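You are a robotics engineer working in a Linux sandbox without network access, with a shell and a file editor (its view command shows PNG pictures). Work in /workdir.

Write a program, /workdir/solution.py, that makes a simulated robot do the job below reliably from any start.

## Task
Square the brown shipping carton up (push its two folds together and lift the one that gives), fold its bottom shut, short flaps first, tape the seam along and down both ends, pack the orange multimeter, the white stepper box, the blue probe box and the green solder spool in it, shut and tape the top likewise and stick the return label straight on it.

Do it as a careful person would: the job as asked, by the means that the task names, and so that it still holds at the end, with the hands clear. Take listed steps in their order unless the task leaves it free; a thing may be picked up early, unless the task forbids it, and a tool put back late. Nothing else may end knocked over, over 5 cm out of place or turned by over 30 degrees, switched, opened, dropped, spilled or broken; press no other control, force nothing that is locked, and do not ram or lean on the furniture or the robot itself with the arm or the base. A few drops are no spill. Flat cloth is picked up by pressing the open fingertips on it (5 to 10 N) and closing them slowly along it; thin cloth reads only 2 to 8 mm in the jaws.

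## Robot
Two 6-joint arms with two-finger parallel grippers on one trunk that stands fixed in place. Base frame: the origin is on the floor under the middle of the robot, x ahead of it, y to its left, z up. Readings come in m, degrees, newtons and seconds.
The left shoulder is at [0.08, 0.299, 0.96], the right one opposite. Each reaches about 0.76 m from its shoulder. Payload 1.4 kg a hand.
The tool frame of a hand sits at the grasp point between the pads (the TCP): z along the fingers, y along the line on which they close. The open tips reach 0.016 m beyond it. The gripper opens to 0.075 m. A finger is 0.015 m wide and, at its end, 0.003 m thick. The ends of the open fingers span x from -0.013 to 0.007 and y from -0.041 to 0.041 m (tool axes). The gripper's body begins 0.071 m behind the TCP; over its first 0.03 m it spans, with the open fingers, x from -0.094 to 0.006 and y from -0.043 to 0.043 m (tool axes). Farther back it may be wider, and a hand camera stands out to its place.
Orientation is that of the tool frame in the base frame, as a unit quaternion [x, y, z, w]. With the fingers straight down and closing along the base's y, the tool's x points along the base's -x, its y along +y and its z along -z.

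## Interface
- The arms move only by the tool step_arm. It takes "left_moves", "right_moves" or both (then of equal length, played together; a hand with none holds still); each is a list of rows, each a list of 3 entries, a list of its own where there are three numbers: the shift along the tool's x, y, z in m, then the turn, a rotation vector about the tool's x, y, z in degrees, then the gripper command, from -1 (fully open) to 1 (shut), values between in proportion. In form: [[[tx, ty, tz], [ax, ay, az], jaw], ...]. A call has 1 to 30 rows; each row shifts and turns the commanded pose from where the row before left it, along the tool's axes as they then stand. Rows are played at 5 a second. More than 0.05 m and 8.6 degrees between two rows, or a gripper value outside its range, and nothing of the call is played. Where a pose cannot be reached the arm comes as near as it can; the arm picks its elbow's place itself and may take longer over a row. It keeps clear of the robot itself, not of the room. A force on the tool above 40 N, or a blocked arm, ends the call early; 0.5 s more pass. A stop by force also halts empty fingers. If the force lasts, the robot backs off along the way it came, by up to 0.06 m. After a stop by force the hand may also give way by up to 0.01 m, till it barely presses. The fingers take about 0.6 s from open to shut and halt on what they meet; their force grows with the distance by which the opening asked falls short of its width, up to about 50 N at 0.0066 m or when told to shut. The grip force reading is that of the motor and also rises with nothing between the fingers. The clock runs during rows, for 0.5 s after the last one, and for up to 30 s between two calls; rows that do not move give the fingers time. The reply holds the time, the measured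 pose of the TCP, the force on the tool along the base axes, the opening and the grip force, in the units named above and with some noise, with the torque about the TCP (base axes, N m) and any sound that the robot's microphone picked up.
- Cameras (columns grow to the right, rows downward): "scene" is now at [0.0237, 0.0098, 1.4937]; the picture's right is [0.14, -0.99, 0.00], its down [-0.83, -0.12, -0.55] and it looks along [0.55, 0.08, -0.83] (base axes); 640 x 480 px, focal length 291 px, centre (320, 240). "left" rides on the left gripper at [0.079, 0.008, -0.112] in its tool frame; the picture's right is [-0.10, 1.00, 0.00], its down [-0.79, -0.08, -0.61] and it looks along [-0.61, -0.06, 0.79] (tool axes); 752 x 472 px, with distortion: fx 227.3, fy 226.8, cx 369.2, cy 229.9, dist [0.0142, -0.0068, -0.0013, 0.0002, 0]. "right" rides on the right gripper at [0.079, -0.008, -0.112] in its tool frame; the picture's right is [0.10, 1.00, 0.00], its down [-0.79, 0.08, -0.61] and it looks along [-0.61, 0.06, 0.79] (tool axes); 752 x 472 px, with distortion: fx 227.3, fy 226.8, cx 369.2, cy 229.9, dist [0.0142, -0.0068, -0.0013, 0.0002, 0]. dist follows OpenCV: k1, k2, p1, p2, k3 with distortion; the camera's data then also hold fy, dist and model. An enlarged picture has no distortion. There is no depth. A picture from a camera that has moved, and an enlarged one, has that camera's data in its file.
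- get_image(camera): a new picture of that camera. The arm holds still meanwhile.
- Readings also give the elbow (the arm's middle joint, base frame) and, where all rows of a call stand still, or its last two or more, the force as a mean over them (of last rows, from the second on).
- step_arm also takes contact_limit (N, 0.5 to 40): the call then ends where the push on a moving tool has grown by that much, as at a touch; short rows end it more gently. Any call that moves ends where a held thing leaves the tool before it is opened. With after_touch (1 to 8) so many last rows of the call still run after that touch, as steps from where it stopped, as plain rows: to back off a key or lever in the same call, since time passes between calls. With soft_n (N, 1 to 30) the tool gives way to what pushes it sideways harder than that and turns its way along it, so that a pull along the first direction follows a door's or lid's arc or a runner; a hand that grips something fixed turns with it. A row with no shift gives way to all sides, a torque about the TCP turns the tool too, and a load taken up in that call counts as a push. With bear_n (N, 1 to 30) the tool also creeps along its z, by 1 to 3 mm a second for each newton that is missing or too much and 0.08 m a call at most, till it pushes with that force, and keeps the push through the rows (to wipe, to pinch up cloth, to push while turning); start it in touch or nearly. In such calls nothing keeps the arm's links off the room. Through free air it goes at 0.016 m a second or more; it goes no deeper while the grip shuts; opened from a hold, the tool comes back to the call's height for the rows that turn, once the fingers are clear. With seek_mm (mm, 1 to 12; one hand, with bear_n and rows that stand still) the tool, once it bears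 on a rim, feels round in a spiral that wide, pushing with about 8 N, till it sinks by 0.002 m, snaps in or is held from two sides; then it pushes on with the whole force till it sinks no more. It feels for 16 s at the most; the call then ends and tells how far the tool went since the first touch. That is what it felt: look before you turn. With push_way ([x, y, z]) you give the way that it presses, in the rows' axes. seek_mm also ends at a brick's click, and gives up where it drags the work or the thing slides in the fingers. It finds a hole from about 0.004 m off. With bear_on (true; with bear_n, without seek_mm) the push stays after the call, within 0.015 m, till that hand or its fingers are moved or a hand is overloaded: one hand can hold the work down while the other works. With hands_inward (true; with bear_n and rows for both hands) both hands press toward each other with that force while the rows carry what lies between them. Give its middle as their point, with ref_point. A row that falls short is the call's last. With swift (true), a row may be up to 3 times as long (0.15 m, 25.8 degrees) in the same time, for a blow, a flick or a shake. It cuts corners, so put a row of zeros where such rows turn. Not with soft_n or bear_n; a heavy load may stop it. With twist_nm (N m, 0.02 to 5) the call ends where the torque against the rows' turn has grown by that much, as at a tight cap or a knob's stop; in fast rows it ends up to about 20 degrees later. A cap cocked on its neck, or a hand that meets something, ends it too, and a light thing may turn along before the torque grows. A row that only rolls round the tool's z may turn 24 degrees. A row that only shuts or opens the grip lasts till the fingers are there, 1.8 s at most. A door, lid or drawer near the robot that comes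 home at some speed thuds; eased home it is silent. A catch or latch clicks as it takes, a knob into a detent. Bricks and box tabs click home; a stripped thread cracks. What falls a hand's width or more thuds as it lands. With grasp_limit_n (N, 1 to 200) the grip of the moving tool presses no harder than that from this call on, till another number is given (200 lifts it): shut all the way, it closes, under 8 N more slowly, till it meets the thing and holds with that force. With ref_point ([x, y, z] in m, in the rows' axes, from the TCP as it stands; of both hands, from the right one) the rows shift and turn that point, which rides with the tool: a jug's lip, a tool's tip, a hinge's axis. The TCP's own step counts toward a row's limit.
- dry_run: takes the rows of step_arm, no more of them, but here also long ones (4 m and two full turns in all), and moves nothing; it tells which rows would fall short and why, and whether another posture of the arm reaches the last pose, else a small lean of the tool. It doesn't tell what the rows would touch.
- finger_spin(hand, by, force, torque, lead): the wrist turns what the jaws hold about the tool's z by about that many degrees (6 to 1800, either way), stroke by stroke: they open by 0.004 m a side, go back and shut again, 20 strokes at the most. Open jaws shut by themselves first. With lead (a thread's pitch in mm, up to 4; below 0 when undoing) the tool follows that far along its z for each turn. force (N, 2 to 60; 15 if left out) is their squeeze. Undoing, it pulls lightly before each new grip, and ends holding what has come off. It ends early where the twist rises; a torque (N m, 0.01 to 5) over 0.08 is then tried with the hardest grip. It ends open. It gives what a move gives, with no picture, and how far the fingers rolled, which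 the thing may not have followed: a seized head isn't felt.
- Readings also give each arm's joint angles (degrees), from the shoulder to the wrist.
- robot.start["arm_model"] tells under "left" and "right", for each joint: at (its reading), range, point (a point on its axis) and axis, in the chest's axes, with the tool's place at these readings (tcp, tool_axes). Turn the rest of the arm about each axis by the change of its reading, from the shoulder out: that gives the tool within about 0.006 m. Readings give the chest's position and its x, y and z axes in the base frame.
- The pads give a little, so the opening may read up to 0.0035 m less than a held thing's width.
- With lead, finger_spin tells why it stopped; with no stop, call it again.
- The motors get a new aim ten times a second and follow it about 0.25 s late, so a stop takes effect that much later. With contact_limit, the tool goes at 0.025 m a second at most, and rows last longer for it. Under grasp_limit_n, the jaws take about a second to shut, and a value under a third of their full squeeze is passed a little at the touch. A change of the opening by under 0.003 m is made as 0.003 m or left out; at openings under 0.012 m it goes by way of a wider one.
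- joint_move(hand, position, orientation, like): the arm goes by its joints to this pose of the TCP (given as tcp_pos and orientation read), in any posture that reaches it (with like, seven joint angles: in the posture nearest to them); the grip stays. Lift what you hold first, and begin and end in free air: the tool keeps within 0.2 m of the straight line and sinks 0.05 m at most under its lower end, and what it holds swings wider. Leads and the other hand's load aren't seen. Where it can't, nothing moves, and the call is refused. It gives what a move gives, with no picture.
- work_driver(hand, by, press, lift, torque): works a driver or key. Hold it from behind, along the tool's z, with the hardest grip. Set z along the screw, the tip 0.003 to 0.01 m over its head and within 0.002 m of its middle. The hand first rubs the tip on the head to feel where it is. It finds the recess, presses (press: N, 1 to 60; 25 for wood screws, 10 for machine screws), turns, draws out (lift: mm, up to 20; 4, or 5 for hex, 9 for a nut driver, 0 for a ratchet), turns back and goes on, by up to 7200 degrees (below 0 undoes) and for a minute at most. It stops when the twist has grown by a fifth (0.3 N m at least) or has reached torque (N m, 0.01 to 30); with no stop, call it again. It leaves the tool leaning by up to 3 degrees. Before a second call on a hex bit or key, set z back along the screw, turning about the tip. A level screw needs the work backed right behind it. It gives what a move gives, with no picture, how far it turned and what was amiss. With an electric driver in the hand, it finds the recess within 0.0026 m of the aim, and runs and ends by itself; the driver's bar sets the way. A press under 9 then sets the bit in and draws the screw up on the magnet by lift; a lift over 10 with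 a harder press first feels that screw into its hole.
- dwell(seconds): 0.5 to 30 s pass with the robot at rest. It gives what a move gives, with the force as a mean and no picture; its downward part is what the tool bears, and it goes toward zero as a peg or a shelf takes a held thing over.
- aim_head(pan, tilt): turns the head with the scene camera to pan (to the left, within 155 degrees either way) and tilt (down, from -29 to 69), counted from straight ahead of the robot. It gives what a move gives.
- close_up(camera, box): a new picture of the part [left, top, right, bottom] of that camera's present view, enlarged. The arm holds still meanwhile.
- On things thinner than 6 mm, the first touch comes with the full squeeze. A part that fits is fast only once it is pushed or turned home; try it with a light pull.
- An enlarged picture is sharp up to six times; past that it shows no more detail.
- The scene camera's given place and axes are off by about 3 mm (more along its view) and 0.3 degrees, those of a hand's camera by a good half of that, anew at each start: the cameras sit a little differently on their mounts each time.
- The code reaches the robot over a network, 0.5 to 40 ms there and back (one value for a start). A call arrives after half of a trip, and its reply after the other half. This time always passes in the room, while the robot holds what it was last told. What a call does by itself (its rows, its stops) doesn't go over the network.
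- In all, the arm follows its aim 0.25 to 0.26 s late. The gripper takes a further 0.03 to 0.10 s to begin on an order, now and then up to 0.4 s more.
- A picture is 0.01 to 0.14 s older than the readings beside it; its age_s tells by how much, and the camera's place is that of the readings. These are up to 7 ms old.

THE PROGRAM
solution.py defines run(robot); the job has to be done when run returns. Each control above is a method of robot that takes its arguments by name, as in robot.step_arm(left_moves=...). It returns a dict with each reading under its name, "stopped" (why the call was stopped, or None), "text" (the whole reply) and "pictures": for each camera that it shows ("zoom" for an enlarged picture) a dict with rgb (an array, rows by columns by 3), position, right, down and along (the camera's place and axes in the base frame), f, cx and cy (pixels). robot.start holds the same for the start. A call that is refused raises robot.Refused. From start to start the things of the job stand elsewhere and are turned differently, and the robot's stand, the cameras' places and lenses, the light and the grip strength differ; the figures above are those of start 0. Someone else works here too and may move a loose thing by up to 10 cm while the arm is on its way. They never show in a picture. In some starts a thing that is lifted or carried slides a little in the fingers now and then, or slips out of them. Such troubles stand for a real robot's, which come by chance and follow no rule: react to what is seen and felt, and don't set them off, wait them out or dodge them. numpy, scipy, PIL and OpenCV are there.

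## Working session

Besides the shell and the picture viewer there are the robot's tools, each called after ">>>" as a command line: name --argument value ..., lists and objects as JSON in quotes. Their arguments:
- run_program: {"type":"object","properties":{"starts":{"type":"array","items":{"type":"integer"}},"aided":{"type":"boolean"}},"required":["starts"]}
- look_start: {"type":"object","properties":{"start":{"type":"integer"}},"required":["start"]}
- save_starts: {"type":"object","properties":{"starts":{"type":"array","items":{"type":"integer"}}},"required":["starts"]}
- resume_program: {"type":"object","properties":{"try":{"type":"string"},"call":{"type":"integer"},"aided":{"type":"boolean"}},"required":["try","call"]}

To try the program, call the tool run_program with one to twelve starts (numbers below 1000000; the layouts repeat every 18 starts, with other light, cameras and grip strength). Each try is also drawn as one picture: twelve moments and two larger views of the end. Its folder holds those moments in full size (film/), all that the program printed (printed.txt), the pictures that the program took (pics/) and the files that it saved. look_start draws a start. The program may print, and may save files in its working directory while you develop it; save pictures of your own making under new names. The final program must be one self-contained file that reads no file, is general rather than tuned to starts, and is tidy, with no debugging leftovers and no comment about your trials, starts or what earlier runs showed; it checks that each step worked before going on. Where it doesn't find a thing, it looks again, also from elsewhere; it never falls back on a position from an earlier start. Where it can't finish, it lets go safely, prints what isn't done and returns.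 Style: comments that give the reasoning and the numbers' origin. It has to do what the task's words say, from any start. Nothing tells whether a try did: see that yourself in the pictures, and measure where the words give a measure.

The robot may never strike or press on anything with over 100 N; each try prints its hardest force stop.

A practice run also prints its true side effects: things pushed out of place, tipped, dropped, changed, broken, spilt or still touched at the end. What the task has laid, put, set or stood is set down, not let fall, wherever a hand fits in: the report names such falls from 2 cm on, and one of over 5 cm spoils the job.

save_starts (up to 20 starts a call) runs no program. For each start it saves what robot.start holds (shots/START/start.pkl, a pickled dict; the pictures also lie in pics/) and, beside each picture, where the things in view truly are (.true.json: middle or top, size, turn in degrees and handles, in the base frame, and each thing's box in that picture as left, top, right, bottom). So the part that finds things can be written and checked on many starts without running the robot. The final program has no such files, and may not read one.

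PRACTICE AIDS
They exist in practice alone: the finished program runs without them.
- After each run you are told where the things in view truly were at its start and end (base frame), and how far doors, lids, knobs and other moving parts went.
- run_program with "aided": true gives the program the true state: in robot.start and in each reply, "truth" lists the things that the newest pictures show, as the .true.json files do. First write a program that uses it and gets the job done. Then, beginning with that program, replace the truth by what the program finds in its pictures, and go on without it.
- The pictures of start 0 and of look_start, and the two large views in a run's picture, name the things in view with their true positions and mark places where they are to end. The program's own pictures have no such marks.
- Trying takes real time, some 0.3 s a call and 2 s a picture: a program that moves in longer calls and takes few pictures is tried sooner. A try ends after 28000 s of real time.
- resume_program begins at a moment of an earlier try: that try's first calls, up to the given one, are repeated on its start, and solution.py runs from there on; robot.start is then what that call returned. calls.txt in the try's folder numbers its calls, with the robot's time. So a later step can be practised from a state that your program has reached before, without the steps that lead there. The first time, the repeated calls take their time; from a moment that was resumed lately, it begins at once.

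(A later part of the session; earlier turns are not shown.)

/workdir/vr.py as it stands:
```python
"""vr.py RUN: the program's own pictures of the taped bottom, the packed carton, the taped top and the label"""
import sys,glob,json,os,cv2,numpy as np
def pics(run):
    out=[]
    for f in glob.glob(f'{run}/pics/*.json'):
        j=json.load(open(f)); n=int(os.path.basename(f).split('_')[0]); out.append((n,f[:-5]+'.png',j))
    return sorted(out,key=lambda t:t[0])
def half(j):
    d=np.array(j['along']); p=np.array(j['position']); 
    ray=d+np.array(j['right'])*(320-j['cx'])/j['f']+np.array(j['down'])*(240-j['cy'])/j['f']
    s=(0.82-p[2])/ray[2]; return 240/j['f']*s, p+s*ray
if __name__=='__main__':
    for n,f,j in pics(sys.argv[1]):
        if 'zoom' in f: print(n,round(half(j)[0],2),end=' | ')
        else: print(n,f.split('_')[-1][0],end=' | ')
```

View /workdir/pics/m.png

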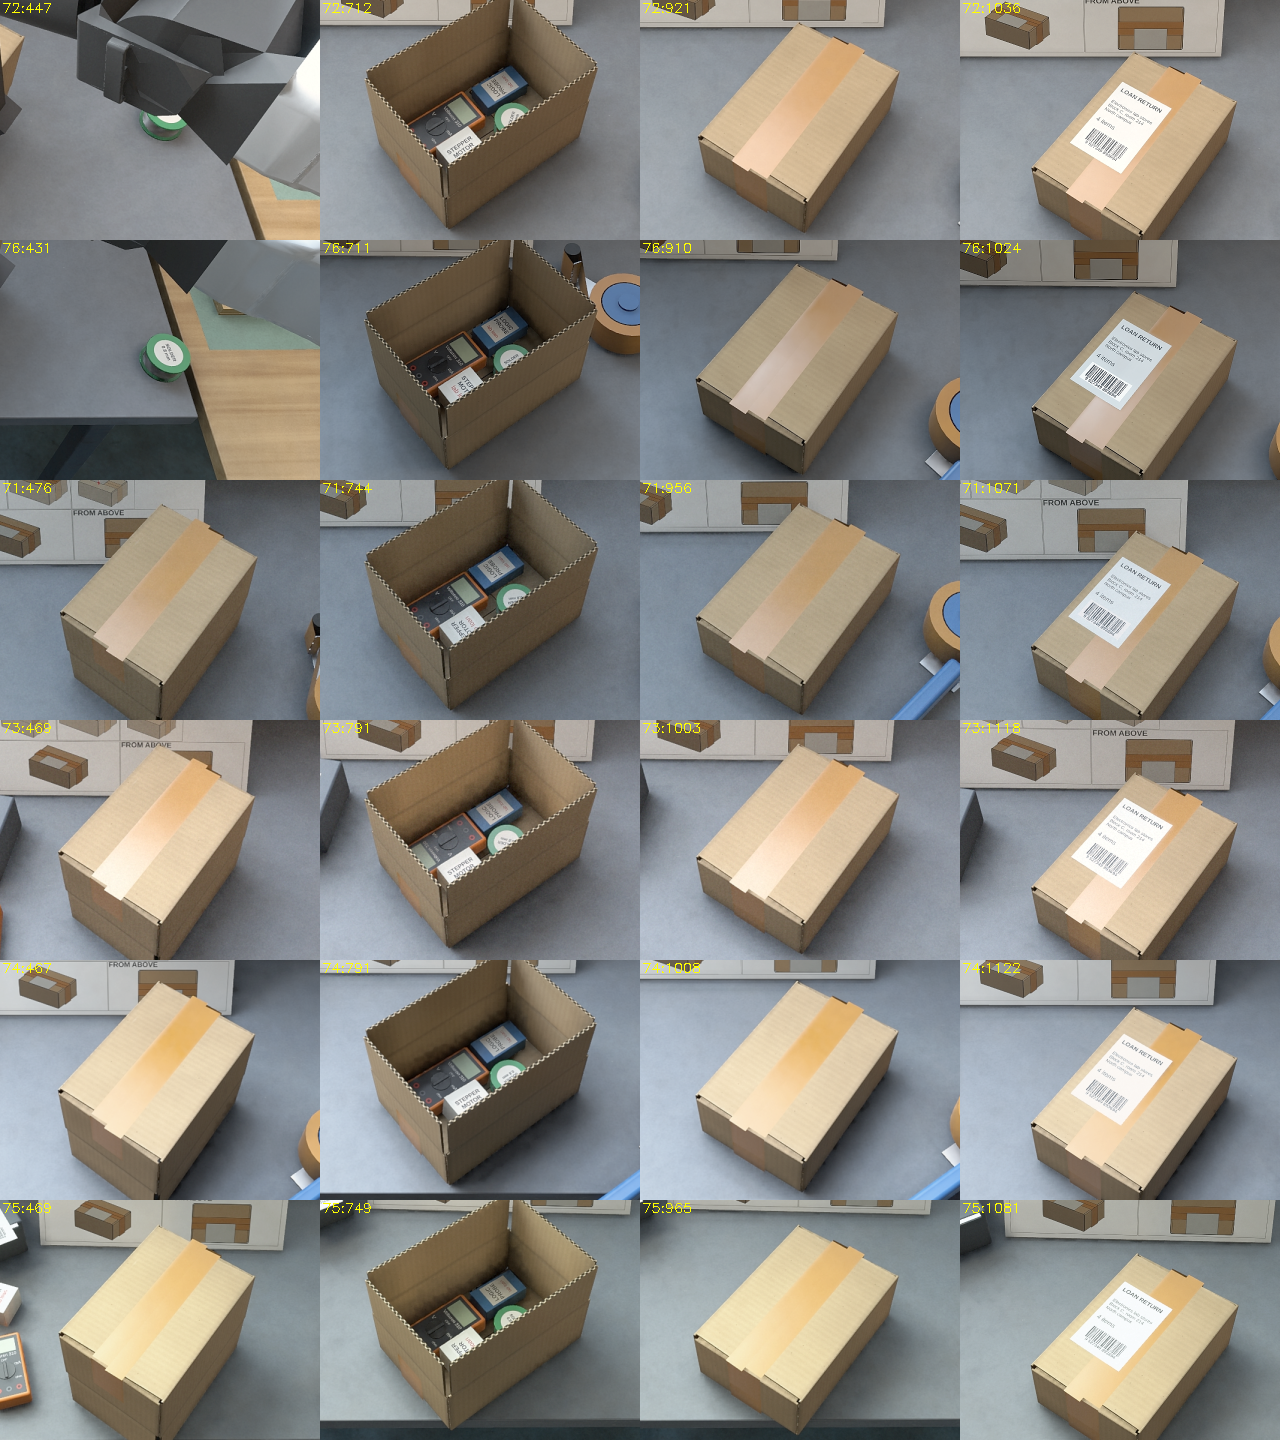

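>>> run_program --starts '[77,78,79,80,81,82]'

```text
start 77: the program ran to its end; ended at 1228 s after 554 calls; force stops 0; side effects: none; picture: runs/174_start77/film.png
truly, at the start (base frame, m): brown shipping carton middle [0.34, 0.013, 0.742], turned -86.0 degrees; orange multimeter middle [0.475, 0.228, 0.755], turned -163.0 degrees; brown shipping carton inside top [0.301, 0.01, 0.818], turned -86.0 degrees; white stepper box middle [0.349, 0.25, 0.759], turned -44.0 degrees; blue probe box middle [0.374, 0.361, 0.752], turned 50.0 degrees; green solder spool middle [0.411, -0.458, 0.754], turned -84.0 degrees; return label middle [0.584, 0.27, 0.815], turned -96.0 degrees; brown shipping carton front bottom flap middle [0.256, 0.007, 0.742], turned to 0.0 degrees (shut 90.0, open 0.0); brown shipping carton left bottom flap middle [0.258, 0.042, 0.748], turned to 0.0 degrees (shut 90.0, open 0.0); brown shipping carton back bottom flap middle [0.267, -0.143, 0.751], turned to 0.0 degrees (shut 90.0, open 0.0); brown shipping carton left wall middle [0.338, 0.048, 0.748], turned to 2.0 degrees (shut 90.0, open 0.0); brown shipping carton back wall middle [0.351, -0.137, 0.751], turned to 178.0 degrees (shut 90.0, open 0.0); brown shipping carton front top flap middle [0.424, 0.019, 0.742], turned to 0.0 degrees (shut 90.0, open 0.0); brown shipping carton left top flap middle [0.417, 0.053, 0.748], turned to 0.0 degrees (shut 90.0, open 0.0); brown shipping carton back top flap middle [0.434, -0.131, 0.751], turned to 0.0 degrees (shut 90.0, open 0.0); white sleeve middle [0.349, 0.486, 0.762], turned 90.0 degrees
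truly, at the end (base frame, m): brown shipping carton middle [0.513, -0.056, 0.787], turned -127.0 degrees; orange multimeter middle [0.507, 0.264, 0.755], turned -24.0 degrees; brown shipping carton inside top [0.451, -0.01, 0.748], turned -127.0 degrees; white stepper box middle [0.349, 0.25, 0.759], turned -44.0 degrees; blue probe box middle [0.374, 0.361, 0.752], turned 50.0 degrees; green solder spool middle [0.411, -0.458, 0.754], turned -84.0 degrees; return label middle [0.584, 0.27, 0.815], turned -96.0 degrees; white sleeve middle [0.349, 0.564, 0.762], turned 90.0 degrees; white sleeve middle [0.349, 0.538, 0.762], turned 90.0 degrees; white sleeve middle [0.349, 0.512, 0.762], turned 90.0 degrees; white sleeve middle [0.349, 0.486, 0.762], turned 90.0 degrees; red thumb nut middle [0.308, 0.634, 0.746], turned -90.0 degrees; blue tape gun middle [0.291, -0.449, 0.769], turned 63.0 degrees; ball castor middle [0.394, 0.525, 0.765], turned -90.0 degrees; red thumb nut middle [0.359, 0.634, 0.746], turned -90.0 degrees; digit tube middle [0.407, -0.619, 0.778], turned -82.0 degrees
truly, parts that move: brown shipping carton front bottom flap turns from 90 (shut) to 0 (open) degrees: 0 at the start, -11.5 to 90.3 on the way, 90.1 at the end; brown shipping carton left bottom flap turns from 90 (shut) to 0 (open) degrees: 0 at the start, 0 to 130.1 on the way, 89.8 at the end; brown shipping carton back bottom flap turns from 90 (shut) to 0 (open) degrees: 0 at the start, -12.9 to 90.3 on the way, 90 at the end; brown shipping carton left wall turns from 90 (shut) to 0 (open) degrees: 2 at the start, 2 to 135 on the way, 87.9 at the end; brown shipping carton back wall turns from 90 (shut) to 0 (open) degrees: 178 at the start, 45 to 178 on the way, 92.1 at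 the end; brown shipping carton front top flap turns from 90 (shut) to 0 (open) degrees: 0 at the start, -8.6 to 3.3 on the way, -0.3 at the end; brown shipping carton left top flap turns from 90 (shut) to 0 (open) degrees: 0 at the start, 0 to 0 on the way, -0 at the end; brown shipping carton back top flap turns from 90 (shut) to 0 (open) degrees: 0 at the start, -2.2 to 3.5 on the way, -0.9 at the end
could not pack the multimeter: stopped in row 7 (left hand): the held thing left the tool; the commanded pose is now the measured one
could not pack the multimeter: the multimeter cannot be reached
could not pack the multimeter: the multimeter cannot be reached
could not pack the multimeter: the multimeter cannot be reached
stopped because the multimeter cannot be reached; not done: pack the multimeter; pack the stepper box; pack the probe box; pack the spool; fold the top's short flaps; crease the top's long flaps; tape the top; lay the label on; press the label down; put the tape gun back

start 78: the program ran to its end; ended at 2191 s after 1002 calls; force stops 0; side effects: none; picture: runs/174_start78/film.png
truly, at the start (base frame, m): orange multimeter middle [0.468, 0.266, 0.755], turned 180.0 degrees; brown shipping carton inside top [0.447, 0.075, 0.818], turned -90.0 degrees; white stepper box middle [0.345, 0.412, 0.759], turned -2.0 degrees; blue probe box middle [0.33, 0.307, 0.752], turned -10.0 degrees; green solder spool middle [0.534, -0.452, 0.754], turned 135.0 degrees; return label middle [0.597, 0.31, 0.815], turned -90.0 degrees; brown shipping carton left bottom flap middle [0.407, 0.11, 0.748], turned to 0.0 degrees (shut 90.0, open 0.0); brown shipping carton back bottom flap middle [0.403, -0.075, 0.751], turned to 0.0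 degrees (shut 90.0, open 0.0); brown shipping carton front bottom flap middle [0.403, 0.075, 0.742], turned to 0.0 degrees (shut 90.0, open 0.0); brown shipping carton left wall middle [0.487, 0.11, 0.748], turned to 2.0 degrees (shut 90.0, open 0.0); brown shipping carton back wall middle [0.487, -0.075, 0.751], turned to 178.0 degrees (shut 90.0, open 0.0); brown shipping carton left top flap middle [0.567, 0.11, 0.748], turned to 0.0 degrees (shut 90.0, open 0.0); brown shipping carton front top flap middle [0.571, 0.075, 0.742], turned to 0.0 degrees (shut 90.0, open 0.0); label feeder middle [0.623, 0.31, 0.777], turned -90.0 degrees; brown shipping carton back top flap middle [0.571, -0.075, 0.751], turned to 0.0 degrees (shut 90.0, open 0.0); white sleeve middle [0.399, 0.536, 0.762], turned 90.0 degrees
truly, at the end (base frame, m): brown shipping carton middle [0.481, 0.03, 0.787], turned -37.0 degrees; blue probe box middle [0.511, -0.037, 0.759], turned -128.0 degrees; return label middle [0.452, -0.015, 0.835], turned -127.0 degrees; white sleeve middle [0.399, 0.562, 0.762], turned 90.0 degrees; white sleeve middle [0.399, 0.536, 0.762], turned 90.0 degrees; white sleeve middle [0.399, 0.588, 0.762], turned 90.0 degrees; white sleeve middle [0.399, 0.614, 0.762], turned 90.0 degrees; digit tube middle [0.457, -0.569, 0.778], turned -82.0 degrees; digit tube middle [0.457, -0.615, 0.778], turned -104.0 degrees; red thumb nut middle [0.358, 0.684, 0.746], turned -90.0 degrees; digit tube middle [0.457, -0.661, 0.778], turned -65.0 degrees; ball castor middle [0.444, 0.575, 0.765], turned -90.0 degrees; red thumb nut middle [0.409, 0.684, 0.746], turned -90.0 degrees; red thumb nut middle [0.358, 0.74, 0.746], turned -90.0 degrees; digit tube middle [0.509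, -0.569, 0.778], turned -95.0 degrees; digit tube middle [0.509, -0.615, 0.778], turned -78.0 degrees
truly, parts that move: brown shipping carton left bottom flap turns from 90 (shut) to 0 (open) degrees: 0 at the start, 0 to 130.1 on the way, 89.7 at the end; brown shipping carton back bottom flap turns from 90 (shut) to 0 (open) degrees: 0 at the start, -8.9 to 90.3 on the way, 90 at the end; brown shipping carton front bottom flap turns from 90 (shut) to 0 (open) degrees: 0 at the start, -11.5 to 90.3 on the way, 90 at the end; brown shipping carton left wall turns from 90 (shut) to 0 (open) degrees: 2 at the start, 2 to 135 on the way, 87.4 at the end; brown shipping carton back wall turns from 90 (shut) to 0 (open) degrees: 178 at the start, 45 to 178 on the way, 92.6 at the end; brown shipping carton left top flap turns from 90 (shut) to 0 (open) degrees: 0 at the start, 0 to 115.2 on the way, 89.8 at the end; brown shipping carton front top flap turns from 90 (shut) to 0 (open) degrees: 0 at the start, -8.2 to 90.3 on the way, 90.1 at the end; brown shipping carton back top flap turns from 90 (shut) to 0 (open) degrees: 0 at the start, -2.7 to 90.2 on the way, 89.9 at the end
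the label is 1.0 degrees off the seam
done

start 79: the program ran to its end; ended at 2203 s after 1020 calls; force stops 0; side effects: none; picture: runs/174_start79/film.png
truly, at the start (base frame, m): brown shipping carton middle [0.437, 0.075, 0.742], turned -90.0 degrees; orange multimeter middle [0.376, 0.244, 0.755], turned 78.0 degrees; brown shipping carton inside top [0.397, 0.075, 0.818], turned -90.0 degrees; white stepper box middle [0.372, 0.457, 0.759], turned 54.0 degrees; blue probe box middle [0.339, 0.369, 0.752], turned 60.0 degrees; green solder spool middle [0.449, -0.453, 0.754], turned -12.0 degrees; return label middle [0.547, 0.31, 0.815], turned -90.0 degrees; digit tube middle [0.407, -0.569, 0.778], turned -82.0 degrees; blue tape gun middle [0.461, -0.311, 0.769], turned 10.0 degrees; brown shipping carton left bottom flap middle [0.357, 0.11, 0.748], turned to 0.0 degrees (shut 90.0, open 0.0); digit tube middle [0.459, -0.569, 0.778], turned -95.0 degrees; brown shipping carton front bottom flap middle [0.353, 0.075, 0.742], turned to 0.0 degrees (shut 90.0, open 0.0); digit tube middle [0.407, -0.615, 0.778], turned -104.0 degrees; brown shipping carton left wall middle [0.437, 0.11, 0.748], turned to 2.0 degrees (shut 90.0, open 0.0); white sleeve middle [0.349, 0.536, 0.762], turned 90.0 degrees; digit tube middle [0.459, -0.615, 0.778], turned -78.0 degrees
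truly, at the end (base frame, m): blue probe box middle [0.518, -0.039, 0.759], turned -128.0 degrees; return label middle [0.463, -0.013, 0.835], turned -128.0 degrees; white sleeve middle [0.349, 0.562, 0.762], turned 90.0 degrees; white sleeve middle [0.349, 0.536, 0.762], turned 90.0 degrees; white sleeve middle [0.349, 0.588, 0.762], turned 90.0 degrees; white sleeve middle [0.349, 0.614, 0.762], turned 90.0 degrees; digit tube middle [0.407, -0.569, 0.778], turned -82.0 degrees; digit tube middle [0.407, -0.615, 0.778], turned -104.0 degrees; ball castor middle [0.394, 0.575, 0.765], turned -90.0 degrees; digit tube middle [0.407, -0.661, 0.778], turned -65.0 degrees; red thumb nut middle [0.308, 0.684, 0.746], turned -90.0 degrees; digit tube middle [0.459, -0.569, 0.778], turned -95.0 degrees; red thumb nut middle [0.359, 0.684, 0.746], turned -90.0 degrees; digit tube middle [0.459, -0.615, 0.778], turned -78.0 degrees; lithium cell middle [0.438, 0.575, 0.759], turned -90.0 degrees; red thumb nut middle [0.308, 0.74, 0.746], turned -90.0 degrees
truly, parts that move: brown shipping carton left bottom flap turns from 90 (shut) to 0 (open) degrees: 0 at the start, 0 to 128.4 on the way, 89.7 at the end; brown shipping carton front bottom flap turns from 90 (shut) to 0 (open) degrees: 0 at the start, -9.2 to 90.3 on the way, 90 at the end; brown shipping carton left wall turns from 90 (shut) to 0 (open) degrees: 2 at the start, 2 to 135 on the way, 87.4 at the end; brown shipping carton left top flap turns from 90 (shut) to 0 (open) degrees: 0 at the start, 0 to 115.3 on the way, 89.8 at the end; brown shipping carton front top flap turns from 90 (shut) to 0 (open) degrees: 0 at the start, -7.6 to 90.3 on the way, 90.2 at the end; brown shipping carton back bottom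 flap turns from 90 (shut) to 0 (open) degrees: 0 at the start, -12.5 to 90.3 on the way, 90 at the end; brown shipping carton back wall turns from 90 (shut) to 0 (open) degrees: 178 at the start, 45 to 178 on the way, 92.6 at the end; brown shipping carton back top flap turns from 90 (shut) to 0 (open) degrees: 0 at the start, -2 to 90.3 on the way, 89.8 at the end
the label is 0.3 degrees off the seam
done

start 80: the program ran to its end; ended at 2340 s after 1096 calls; force stops 0; side effects: none; picture: runs/174_start80/film.png
truly, at the start (base frame, m): brown shipping carton middle [0.397, 0.103, 0.742], turned -91.0 degrees; orange multimeter middle [0.434, 0.44, 0.755], turned 166.0 degrees; brown shipping carton inside top [0.357, 0.103, 0.818], turned -91.0 degrees; white stepper box middle [0.338, 0.399, 0.759], turned -118.0 degrees; blue probe box middle [0.316, 0.287, 0.752], turned 146.0 degrees; green solder spool middle [0.39, -0.402, 0.754], turned -159.0 degrees; return label middle [0.546, 0.382, 0.815], turned -109.0 degrees; brown shipping carton back bottom flap middle [0.31, -0.046, 0.751], turned to 0.0 degrees (shut 90.0, open 0.0); brown shipping carton front bottom flap middle [0.313, 0.104, 0.742], turned to 0.0 degrees (shut 90.0, open 0.0); brown shipping carton back wall middle [0.394, -0.047, 0.751], turned to 178.0 degrees (shut 90.0, open 0.0); brown shipping carton left bottom flap middle [0.318, 0.139, 0.748], turned to 0.0 degrees (shut 90.0, open 0.0); brown shipping carton left wall middle [0.398, 0.138, 0.748], turned to 2.0 degrees (shut 90.0, open 0.0); brown shipping carton back top flap middle [0.478, -0.049, 0.751], turned to 0.0 degrees (shut 90.0, open 0.0); brown shipping carton left top flap middle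 [0.478, 0.136, 0.748], turned to 0.0 degrees (shut 90.0, open 0.0); label feeder middle [0.57, 0.373, 0.777], turned -109.0 degrees; brown shipping carton front top flap middle [0.481, 0.101, 0.742], turned to 0.0 degrees (shut 90.0, open 0.0)
truly, at the end (base frame, m): brown shipping carton middle [0.493, 0.027, 0.787], turned -37.0 degrees; blue probe box middle [0.525, -0.043, 0.759], turned 53.0 degrees; return label middle [0.466, -0.016, 0.835], turned -128.0 degrees; digit tube middle [0.407, -0.565, 0.778], turned -104.0 degrees; white sleeve middle [0.349, 0.586, 0.762], turned 90.0 degrees; digit tube middle [0.407, -0.519, 0.778], turned -82.0 degrees; digit tube middle [0.407, -0.611, 0.778], turned -65.0 degrees; white sleeve middle [0.349, 0.612, 0.762], turned 90.0 degrees; white sleeve middle [0.349, 0.638, 0.762], turned 90.0 degrees; white sleeve middle [0.349, 0.664, 0.762], turned 90.0 degrees; ball castor middle [0.394, 0.625, 0.765], turned -90.0 degrees; digit tube middle [0.459, -0.565, 0.778], turned -78.0 degrees; digit tube middle [0.459, -0.519, 0.778], turned -95.0 degrees; digit tube middle [0.459, -0.611, 0.778], turned -118.0 degrees; tube rack middle [0.433, -0.565, 0.748], turned -90.0 degrees; red thumb nut middle [0.308, 0.734, 0.746], turned -90.0 degrees
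truly, parts that move: brown shipping carton back bottom flap turns from 90 (shut) to 0 (open) degrees: 0 at the start, -14.1 to 90.3 on the way, 90 at the end; brown shipping carton front bottom flap turns from 90 (shut) to 0 (open) degrees: 0 at the start, -6.5 to 90.3 on the way, 90 at the end; brown shipping carton back wall turns from 90 (shut) to 0 (open) degrees: 178 at the start, 45 to 178 on the way, 92.5 at the end; brown shipping carton left bottom flap turns from 90 (shut) to 0 (open) degrees: 0 at the start, 0 to 127.8 on the way, 89.7 at the end; brown shipping carton left wall turns from 90 (shut) to 0 (open) degrees: 2 at the start, 2 to 135 on the way, 87.5 at the end; brown shipping carton back top flap turns from 90 (shut) to 0 (open) degrees: 0 at the start, -2.6 to 90.3 on the way, 89.9 at the end; brown shipping carton left top flap turns from 90 (shut) to 0 (open) degrees: 0 at the start, 0 to 114.8 on the way, 89.8 at the end; brown shipping carton front top flap turns from 90 (shut) to 0 (open) degrees: 0 at the start, -10.2 to 90.3 on the way, 90.1 at the end
could not pack the stepper box: the stepper box does not stay in its place
could not pack the stepper box: the stepper box does not stay in its place
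the label is 0.9 degrees off the seam
done

start 81: the program ran to its end; ended at 2211 s after 1042 calls; force stops 0; side effects: none; picture: runs/174_start81/film.png
truly, at the start (base frame, m): brown shipping carton middle [0.466, 0.131, 0.742], turned -87.0 degrees; orange multimeter middle [0.481, 0.316, 0.755], turned -129.0 degrees; brown shipping carton inside top [0.426, 0.129, 0.818], turned -87.0 degrees; white stepper box middle [0.38, 0.458, 0.759], turned 117.0 degrees; blue probe box middle [0.481, 0.451, 0.752], turned -137.0 degrees; green solder spool middle [0.48, -0.396, 0.754], turned -18.0 degrees; return label middle [0.604, 0.393, 0.815], turned -100.0 degrees; brown shipping carton back bottom flap middle [0.389, -0.023, 0.751], turned to 0.0 degrees (shut 90.0, open 0.0); brown shipping carton front bottom flap middle [0.382, 0.127, 0.742], turned to 0.0 degrees (shut 90.0, open 0.0); white sleeve middle [0.399, 0.612, 0.762], turned 90.0 degrees; white sleeve middle [0.399, 0.638, 0.762], turned 90.0 degrees; white sleeve middle [0.399, 0.586, 0.762], turned 90.0 degrees; white sleeve middle [0.399, 0.664, 0.762], turned 90.0 degrees; brown shipping carton left bottom flap middle [0.384, 0.162, 0.748], turned to 0.0 degrees (shut 90.0, open 0.0); red thumb nut middle [0.358, 0.734, 0.746], turned -90.0 degrees; brown shipping carton back wall middle [0.473, -0.019, 0.751], turned to 178.0 degrees (shut 90.0, open 0.0)
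truly, at the end (base frame, m): blue probe box middle [0.52, -0.035, 0.759], turned -127.0 degrees; return label middle [0.458, -0.015, 0.835], turned -126.0 degrees; white sleeve middle [0.399, 0.586, 0.762], turned 90.0 degrees; white sleeve middle [0.399, 0.612, 0.762], turned 90.0 degrees; digit tube middle [0.457, -0.565, 0.778], turned -104.0 degrees; digit tube middle [0.457, -0.519, 0.778], turned -82.0 degrees; white sleeve middle [0.399, 0.638, 0.762], turned 90.0 degrees; digit tube middle [0.457, -0.611, 0.778], turned -65.0 degrees; white sleeve middle [0.399, 0.664, 0.762], turned 90.0 degrees; ball castor middle [0.444, 0.625, 0.765], turned -90.0 degrees; red thumb nut middle [0.358, 0.734, 0.746], turned -90.0 degrees; digit tube middle [0.509, -0.565, 0.778], turned -78.0 degrees; digit tube middle [0.509, -0.519, 0.778], turned -95.0 degrees; digit tube middle [0.509, -0.611, 0.778], turned -118.0 degrees; tube rack middle [0.483, -0.565, 0.748], turned -90.0 degrees; lithium cell middle [0.488, 0.625, 0.759], turned -90.0 degrees
truly, parts that move: brown shipping carton back bottom flap turns from 90 (shut) to 0 (open) degrees: 0 at the start, -8.8 to 90.3 on the way, 90 at the end; brown shipping carton front bottom flap turns from 90 (shut) to 0 (open) degrees: 0 at the start, -13.9 to 90.3 on the way, 90 at the end; brown shipping carton left bottom flap turns from 90 (shut) to 0 (open) degrees: 0 at the start, 0 to 127.9 on the way, 89.7 at the end; brown shipping carton back wall turns from 90 (shut) to 0 (open) degrees: 178 at the start, 45 to 178 on the way, 92.5 at the end; brown shipping carton left wall turns from 90 (shut) to 0 (open) degrees: 2 at the start, 2 to 135 on the way, 87.5 at the end; brown shipping carton back top flap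 turns from 90 (shut) to 0 (open) degrees: 0 at the start, -1.7 to 90.3 on the way, 89.9 at the end; brown shipping carton front top flap turns from 90 (shut) to 0 (open) degrees: 0 at the start, -9.1 to 90.3 on the way, 90.1 at the end; brown shipping carton left top flap turns from 90 (shut) to 0 (open) degrees: 0 at the start, 0 to 115.7 on the way, 89.8 at the end
the label is 1.5 degrees off the seam
done

start 82: the program ran to its end; ended at 2298 s after 1087 calls; force stops 0; side effects: none; picture: runs/174_start82/film.png
truly, at the start (base frame, m): brown shipping carton middle [0.515, 0.057, 0.742], turned -89.0 degrees; orange multimeter middle [0.525, 0.256, 0.755], turned -66.0 degrees; brown shipping carton inside top [0.476, 0.056, 0.818], turned -89.0 degrees; white stepper box middle [0.449, 0.359, 0.759], turned -94.0 degrees; blue probe box middle [0.55, 0.421, 0.752], turned -175.0 degrees; green solder spool middle [0.468, -0.459, 0.754], turned -151.0 degrees; return label middle [0.671, 0.334, 0.815], turned -60.0 degrees; brown shipping carton left bottom flap middle [0.434, 0.09, 0.748], turned to 0.0 degrees (shut 90.0, open 0.0); digit tube middle [0.507, -0.569, 0.778], turned -82.0 degrees; brown shipping carton front bottom flap middle [0.431, 0.055, 0.742], turned to 0.0 degrees (shut 90.0, open 0.0); digit tube middle [0.507, -0.615, 0.778], turned -104.0 degrees; brown shipping carton left wall middle [0.514, 0.092, 0.748], turned to 2.0 degrees (shut 90.0, open 0.0); blue tape gun middle [0.548, -0.307, 0.769], turned 8.0 degrees; digit tube middle [0.559, -0.569, 0.778], turned -95.0 degrees; digit tube middle [0.507, -0.661, 0.778], turned -65.0 degrees; tube rack middle [0.533, -0.615, 0.748], turned -90.0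 degrees
truly, at the end (base frame, m): blue probe box middle [0.553, -0.039, 0.759], turned 54.0 degrees; return label middle [0.494, -0.013, 0.835], turned -126.0 degrees; white sleeve middle [0.449, 0.562, 0.762], turned 90.0 degrees; white sleeve middle [0.449, 0.588, 0.762], turned 90.0 degrees; white sleeve middle [0.449, 0.614, 0.762], turned 90.0 degrees; red thumb nut middle [0.408, 0.684, 0.746], turned -90.0 degrees; digit tube middle [0.507, -0.569, 0.778], turned -82.0 degrees; digit tube middle [0.507, -0.615, 0.778], turned -104.0 degrees; ball castor middle [0.494, 0.575, 0.765], turned -90.0 degrees; digit tube middle [0.507, -0.661, 0.778], turned -65.0 degrees; red thumb nut middle [0.408, 0.74, 0.746], turned -90.0 degrees; red thumb nut middle [0.459, 0.684, 0.746], turned -90.0 degrees; digit tube middle [0.559, -0.569, 0.778], turned -95.0 degrees; red thumb nut middle [0.459, 0.74, 0.746], turned -90.0 degrees; lithium cell middle [0.538, 0.575, 0.759], turned -90.0 degrees; digit tube middle [0.559, -0.615, 0.778], turned -78.0 degrees
truly, parts that move: brown shipping carton left bottom flap turns from 90 (shut) to 0 (open) degrees: 0 at the start, 0 to 128.9 on the way, 89.7 at the end; brown shipping carton front bottom flap turns from 90 (shut) to 0 (open) degrees: 0 at the start, -10.8 to 90.3 on the way, 90 at the end; brown shipping carton left wall turns from 90 (shut) to 0 (open) degrees: 2 at the start, 2 to 135 on the way, 87.4 at the end; brown shipping carton left top flap turns from 90 (shut) to 0 (open) degrees: 0 at the start, 0 to 114.3 on the way, 89.8 at the end; brown shipping carton front top flap turns from 90 (shut) to 0 (open) degrees: 0 at the start, -13.4 to 90.3 on the way, 90.1 at the end; brown shipping carton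 back bottom flap turns from 90 (shut) to 0 (open) degrees: 0 at the start, -12.3 to 90.3 on the way, 90 at the end; brown shipping carton back wall turns from 90 (shut) to 0 (open) degrees: 178 at the start, 45 to 178 on the way, 92.6 at the end; brown shipping carton right bottom flap turns from 90 (shut) to 0 (open) degrees: -0 at the start, -0 to 130.9 on the way, 89.7 at the end
could not crease the bottom's long flaps: the far flap is stuck
the label is 0.2 degrees off the seam
done
```

```bash
cd /workdir && cat vv.py
```

```text
"""vv.py RUNS...: montage of the taped bottom, the packed carton and the end"""
from vr import *
rows=[]; W=320
for run in sys.argv[1:]:
    P=[(n,f,'z' if 'zoom' in f else f.split('_')[-1][0],half(j)[0] if 'zoom' in f else 0) for n,f,j in pics(run)]
    taped=[i for i in range(2,len(P)) if P[i-1][2]=='r' and P[i-2][2]=='z' and P[i-2][3]<0.145 and P[i][2]=='z']
    label=[i for i in range(len(P)) if P[i][2]=='z' and 0.135<P[i][3]<0.16][-1]
    # the packed carton: first carton picture after the last right-hand pictures before the top is folded
    shut=[i for i in range(taped[0],len(P)) if P[i][2]=='z' and P[i][3]<0.145]
    shut=[i for i in shut if any(P[k][2]=='l' for k in range(taped[0],i))][0]
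    last=[i for i in range(shut) if P[i][2] in 'rl'][-1]
    packed=[i for i in range(last,shut) if P[i][2]=='z' and P[i][3]<0.2][0]
    row=[]
    for i in (taped[0],packed,taped[-1],label):
        im=cv2.imread(P[i][1]); im=im[40:440,53:587] if i!=label else im
        im=cv2.resize(im,(W,W*3//4),interpolation=cv2.INTER_AREA); im=(255*(im/255.)**0.75).astype(np.uint8)
        cv2.putText(im,run.split('start')[-1]+':'+str(P[i][0]),(2,12),0,0.45,(0,255,255)); row.append(im)
    rows.append(np.hstack(row))
cv2.imwrite('/workdir/pics/m.png',np.vstack(rows))
```

```bash
cd /workdir && python3 vr.py runs/174_start77 | tail -32; tail -30 runs/174_start77/calls.txt | cut -c1-200; cat src/find.py
```

```text
0 l | 0 s | 0 r | 4 s | 5 0.28 | 6 0.28 | 7 0.28 | 10 l | 13 l | 17 l | 20 l | 24 l | 27 l | 31 l | 34 l | 37 l | 41 l | 45 r | 49 r | 52 r | 56 r | 59 r | 63 r | 66 r | 69 r | 73 r | 76 r | 78 s | 79 0.25 | 80 0.25 | 81 0.25 | 87 0.25 | 88 0.25 | 89 0.25 | 90 0.25 | 91 0.25 | 93 0.25 | 94 0.25 | 95 0.25 | 97 0.25 | 98 0.25 | 99 0.25 | 100 0.25 | 101 0.25 | 102 0.25 | 103 0.25 | 105 0.25 | 106 0.25 | 107 0.25 | 108 0.25 | 109 0.25 | 110 0.25 | 111 0.25 | 112 0.25 | 143 0.25 | 144 0.25 | 145 0.17 | 151 0.24 | 166 0.17 | 170 0.24 | 199 0.18 | 201 0.19 | 216 0.19 | 217 0.25 | 218 0.25 | 219 0.19 | 223 0.26 | 236 0.2 | 237 0.25 | 238 0.25 | 246 0.24 | 249 r | 252 r | 255 0.16 | 258 0.16 | 268 0.25 | 269 0.25 | 270 0.2 | 273 0.28 | 285 0.2 | 287 0.28 | 300 0.2 | 303 0.28 | 314 0.2 | 315 0.2 | 317 0.28 | 337 0.2 | 338 0.25 | 339 0.25 | 340 0.2 | 343 0.28 | 354 0.2 | 356 0.28 | 369 0.28 | 373 0.14 | 385 0.2 | 386 0.25 | 387 0.25 | 388 0.21 | 389 0.24 | 390 0.24 | 393 r | 398 r | 405 0.28 | 411 0.14 | 415 r | 448 0.16 | 449 r | 459 0.16 | 470 0.2 | 471 0.25 | 472 0.25 | 473 0.2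 | 478 0.28 | 493 0.2 | 497 0.28 | 514 0.19 | 515 0.25 | 516 0.25 | 517 0.19 | 520 0.26 | 534 0.18 | 535 0.25 | 536 0.25 | 538 0.16 | 539 0.18 | 542 0.25 | 550 0.18 | 557 0.18 | 562 l | 565 l | 580 l | 585 l | 594 0.25 | 595 0.25 | 596 0.25 | 597 0.25 | 598 0.25 | 599 0.18 | 600 0.25 | 601 0.25 | 602 0.16 | 603 0.18 | 604 0.25 | 605 0.25 | 606 0.16 | 607 0.18 | 525 1182.3 s step_arm
526 1183.4 s step_arm
527 1184.5 s step_arm
528 1184.6 s get_image
529 1187.0 s step_arm
530 1188.1 s step_arm
531 1189.2 s step_arm
532 1190.4 s step_arm
533 1190.4 s get_image
534 1192.6 s step_arm
535 1194.5 s step_arm
536 1201.7 s step_arm
537 1202.8 s step_arm
538 1205.2 s step_arm
539 1216.2 s step_arm
540 1216.9 s joint_move
541 1216.9 s close_up
542 1217.6 s close_up
543 1218.2 s close_up
544 1219.1 s close_up
545 1220.0 s close_up
546 1221.0 s close_up
547 1222.6 s close_up
548 1223.7 s close_up
549 1224.3 s close_up
550 1224.7 s close_up
551 1226.4 s close_up
552 1227.2 s close_up
553 1227.8 s close_up
554 1228.1 s close_up
from sight import *

# ---- Finding things --------------------------------------------------------------------------------------------------

# Someone may move a thing by 0.1 m.
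MOVED_BY = 0.125
# An outline that is rightly fitted agrees to 0.7 or more, a wrong one to 0.3 or less.
GOOD_MATCH = 0.55


def hidden_by_others(rig, view, name):
    large = [rig.world[thing] for thing in ("carton", "gun") if thing != name and thing in rig.world]
    return painted(view, [(block, 1) for thing in large for block in thing.blocks()])


def spot(rig, cam, name, guess, half, allowed, turn=180):
    """Look for a thing in a picture, within half (along x and y) of the guess and turned by up to turn from it.
    Gives it with the agreement of its outline."""
    free = in_view(rig, cam)

    def prepared(thing, half, scale):
        top = max(block.corners[:, 2].max() for block, _ in thing.marks())
        view = top_view(cam, (thing.x, thing.y, min(top, TABLE + FEEDER_HEIGHT)), half, scale)
        known = carried_over(free, cam, view) > 0.99
        return view, tint(rig, view, thing.colour, scale), ~grown(~known | hidden_by_others(rig, view, name), 3)

    reach = 0.02 + max(np.linalg.norm(block.corners[:, :2] - (guess.x, guess.y), axis=1).max() for block, _ in guess.marks())
    turn = min(turn, guess.turns / 2)
    yaws = guess.yaw + np.unique(np.linspace(-turn, turn, 1 + 2 * max(6, int(turn / 9))))
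    thing = search(*prepared(guess, np.add(half, reach), 0.002), guess, yaws, allowed)
    steps = dict(x=0.002, y=0.002, yaw=1.5 * bool(thing.turns))
    return refine(*prepared(thing, reach, 0.0008), thing, steps, 14, 6 if thing.colour == "card" else 3)


def near(thing):
    return lambda x, y: np.hypot(x - thing.x, y - thing.y) < MOVED_BY


def on_table(rig, x, y, margin=0.0):
    return (x > rig.table_edge + margin) & (x < 0.8) & (y > rig.table_sides[0] + margin) & (y < rig.table_sides[1] - margin)


def same_place(a, b, within=0.012, turn=6):
    return np.hypot(a.x - b.x, a.y - b.y) < within and abs(a.yaw - b.yaw) < turn


def survey_table(rig):
    """The table's colour and its edges, from the head camera's whole view."""
    view = top_view(rig.overview, (0.45, 0, TABLE), (0.3, 0.75), 0.002)
    x, y = [view.at_height(np.outer(np.arange(count), way), TABLE)[:, axis]
            for axis, count, way in ((0, len(view.rgb), (0, 1)), (1, view.rgb.shape[1], (1, 0)))]
    # The bluer half of what lies before the robot is nearly all table.
    pixels = view.rgb[(x > 0.38) & (x < 0.62)][:, np.abs(y - 0.04) < 0.42].reshape(-1, 3)
    blueness = pixels[:, 2] / (pixels.sum(1) + 1)
    rig.grey = np.median(pixels[blueness > np.median(blueness)], axis=0)
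    light = np.minimum((view.rgb / rig.grey).min(-1), 0.7)
    # The floor before the table is dark, and so are the gaps between it and the benches on either side.
    across = np.median(light[:, np.abs(y) < 0.4], axis=1)
    rig.table_edge = x[3:-3][np.argmax((across[:-6] - across[6:]) * (x[3:-3] < 0.45))]
    along = np.percentile(light[(x > rig.table_edge + 0.02) & (x < rig.table_edge + 0.35)], 75, axis=0)[None]
    gap = (closed(along, 8) - along)[0]
    rig.table_sides = [y[np.argmax(gap * (np.abs(side * y - 0.48) < 0.16))] for side in (-1, 1)]
    # The benches hold other work: up to 0.045 m high from 0.035 m beyond the table, and up to 0.076 m from 0.065 m on.
    benches = [Block("bench", pose((0.7, edge + side * (0.2 + beyond), TABLE)), (0.8, 0.4, 2 * height))
               for side, edge in zip((-1, 1), rig.table_sides) for beyond, height in ((0.035, 0.045), (0.065, 0.076))]
    rig.world.update(table=Fixed(Block("table", pose((0.7, 0, TABLE - 0.05)), (0.9, 3.0, 0.1))), benches=Fixed(*benches))


def see_again(rig, name, cam=None):
    """Look for a thing round where it was. Tells whether it is there."""
    guess = rig.world[name]
    cam = cam or look_at(rig, guess.T[:3, 3], 0.26 if name == "gun" else 0.18)
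    # The gun's handle may jut out over the table's edge.
    thing, agrees = spot(rig, cam, name, guess, MOVED_BY, lambda x, y: near(guess)(x, y) & on_table(rig, x, y, -0.2 * (name == "gun")),
                         180 if name in ITEMS else 45)
    if agrees > GOOD_MATCH:
        rig.world[name] = thing
    return agrees > GOOD_MATCH


def views_of_table(rig):
    """Pictures of the whole table, each with the point that it looks at: from the head, then from the hands."""
    for y in (0.36, -0.34, 0.02):
        yield vec(0.5, y, TABLE), look_at(rig, vec(0.48, y, TABLE), 0.28)
    for hand, y in product(HANDS, (0.36, 0.12)):
        T = tool((0.32, SIDE[hand] * y, 1.02), (0.35, 0, -1))
        if rig.arm[hand].held is None and best_way(rig, [(0, hand, [T], True)], MAX_OPENING):
            travel(rig, hand, T, OPEN)
            yield vec(0.5, SIDE[hand] * y, TABLE), rig.look(hand)
            park(rig, hand)


def find_anywhere(rig, name, guess, allowed, turn=180):
    """The best match in the head camera's three views; the hands' cameras are tried only if there is none."""
    best = (GOOD_MATCH, None)
    for count, (centre, cam) in enumerate(views_of_table(rig)):
        thing, agrees = spot(rig, cam, name, replace(guess, x=centre[0], y=centre[1]), 0.27, allowed, turn)
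        best = max(best, (agrees, thing), key=lambda pair: pair[0])
        if best[1] and count >= 2:
            park(rig, *HANDS)
            rig.world[name] = best[1]
            return best[1]
    raise Failed("the %s is not to be seen" % name)


def find(rig, name):
    """A loose thing's place from the head camera: where it was last, or else anywhere on the table."""
    if name not in rig.world or not see_again(rig, name):
        park(rig, *HANDS)
        rig.world.pop(name, None)
        guess = Item(0, 0, 0, name, ITEMS[name]) if name in ITEMS else {"gun": Gun, "feeder": Feeder}[name](0, 0, 0)
        find_anywhere(rig, name, guess, lambda x, y: on_table(rig, x, y, -0.02))
    return rig.world[name]


def look_round(rig):
    """Bring the places of the loose things up to date, as far as they are in view."""
    for side in (1, -1):
        names = [name for name in (*ITEMS, "gun", "feeder") if name in rig.world and side * rig.world[name].y > 0]
        if names:
            cam = look_at(rig, vec(0.48, side * 0.35, TABLE), 0.28)
            for name in names:
                see_again(rig, name, cam)


def look_beside(rig, hand):
    """The same for the items round a hand that is at work, whose arm may hide them from the head."""
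    for name in ITEMS:
        if name in rig.world and SIDE[hand] * rig.world[name].y > 0 and not see_again(rig, name):
            see_again(rig, name, rig.look(hand))


def come_over(rig, hand, name, above, width):
    """Bring the open hand to the pose above(thing) and look again from there, since the thing may have been moved."""
    rig.arm[hand].push_at, unseen = TIP, None
    for _ in range(4):
        thing = rig.world[name]
        travel(rig, hand, above(thing), jaw_for(width))
        rig.settle(hand)
        # The hand's camera sees the label at too flat an angle to measure it well.
        if name == "feeder" and see_again(rig, name) or see_again(rig, name, rig.look(hand)):
            if same_place(thing, rig.world[name]):
                return rig.world[name]
        elif unseen and same_place(thing, unseen):
            return thing
        else:
            unseen = thing
            park(rig, hand)
            find(rig, name)
    raise Failed("the %s does not stay in its place" % name)


def go_down_on(rig, hand, name, choose, grasp, width):
    """Bring the open hand down to grasp(thing, how), where how is choose(thing). Gives the thing and how."""
    def above(thing):
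        chosen.append(choose(thing))
        return backed(grasp(thing, chosen[-1]), 0.06)

    chosen = []
    for _ in range(3):
        thing = come_over(rig, hand, name, above, width)
        T = grasp(thing, chosen[-1])
        # The thing may be moved even now, and the fingers may then land on it.
        rig.move({hand: [backed(T, 0.03)] + [backed(T, 0.004)] * 3}, speed=0.012)
        if rig.miss(hand)[2] < 0.008:
            rig.reach({hand: T})
            # From so near, the gun shows only its handle, which tells little about a shift along it.
            if not see_again(rig, name, rig.look(hand)) or same_place(thing, rig.world[name], 0.025 if name == "gun" else 0.012):
                return thing, chosen[-1]
        rig.move({hand: backed(T, 0.06)})
    raise Failed("the %s does not stay in its place" % name)


def carton_picture(rig, box, half):
    """A picture round the carton, its card pixels, and those pixels that can tell anything about it."""
    cam = look_at(rig, box.T[:3, 3] - box.way(z=WALL / 2), half)
    alike = [(block, 1) for name in ("gun", "multimeter") if name in rig.world for block in rig.world[name].blocks()]
    known = in_view(rig, cam) & ~grown(painted(cam, alike), 6) & (carried_over(rig.drawings, rig.overview, cam) < 0.3)
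    return cam, tint(rig, cam, "card", None) > 0, known


def fit_carton(picture, guess, loose=(), widely=False):
    """The agreement and the carton that fits the picture best; widely, it is first searched for round the guess."""
    cam, seen, known = picture
    if widely:
        view = top_view(cam, guess.T[:3, 3], 0.36, 0.0025)
        yaws = guess.yaw + np.arange(-30, 31, 10)
        guess = search(view, carried_over(seen, cam, view), carried_over(known, cam, view) > 0.99, guess, yaws, near(guess))
    box = fit(cam, seen, known, guess, dict(x=0.002, y=0.002, yaw=1.0) | dict.fromkeys(loose, 2.0), (16, 8, 4, 2))
    agrees = agreement(drawn(cam, box), seen, known, 5)
    # A wall that has risen by a little looks like a flat one with a shadow beside it.
    if "skew" in loose and box.skew < FLAT + 14:
        box = fit_carton(picture, replace(box, skew=FLAT))[1]
    return agrees, box


def mottling(cam, box):
    """How much the brightness varies on the side that should show as a bare wall: some 0.05 if it is one, and 0.2 or
    more if it is the open end. Standing and lying, the carton has nearly the same outline; this tells the two apart."""
    name = "far" if box.lying else "near"
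    end = FLAP * (getattr(box, name) < 45)
    spots = [box.on_flap(name, 0, end - back, along=along) for back in np.arange(0.02, 0.15, 0.01) for along in np.arange(-0.09, 0.1, 0.01)]
    grey = cv2.remap(cv2.blur(cam.rgb, (5, 5)), np.float32([cam.project(spots)]), None, cv2.INTER_NEAREST).mean(-1)
    return grey.std() / (grey.mean() + 1)


def see_carton(rig, *loose, otherwise=None):
    """Measure the carton's place and the named other fields; it may be lying as otherwise says instead."""
    guesses = [rig.world["carton"]] + [otherwise] * bool(otherwise)
    for widely, enough in ((False, 0.8), (True, 0.7), (True, 0.55)):
        picture = carton_picture(rig, guesses[0], 0.3 if widely else 0.19)
        fits = [max((fit_carton(picture, guess, loose, wide) for wide in {False, widely}), key=lambda pair: pair[0]) for guess in guesses]
        agrees, box = max(fits, key=lambda pair: pair[0] - 2 * mottling(picture[0], pair[1]))
        if agrees > enough:
            rig.world["carton"] = fit_carton(carton_picture(rig, box, 0.19), box, loose)[1] if widely else box
            return rig.world["carton"]
        if widely:
            park(rig, *[hand for hand in HANDS if rig.is_free(hand)])
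    raise Failed("the carton is not to be seen as it should be")


def carton_moved(rig):
    """With hands hovering over it, only a clearly better fit elsewhere counts."""
    box = rig.world["carton"]
    picture = cam, seen, known = carton_picture(rig, box, 0.26)
    agrees = agreement(drawn(cam, box), seen, known, 5)
    if agrees > 0.65:
        return False
    better, moved = fit_carton(picture, box, widely=True)
    if better < max(0.65, agrees + 0.2) or same_place(box, moved, 0.008):
        return False
    rig.world["carton"] = moved
    return True
```

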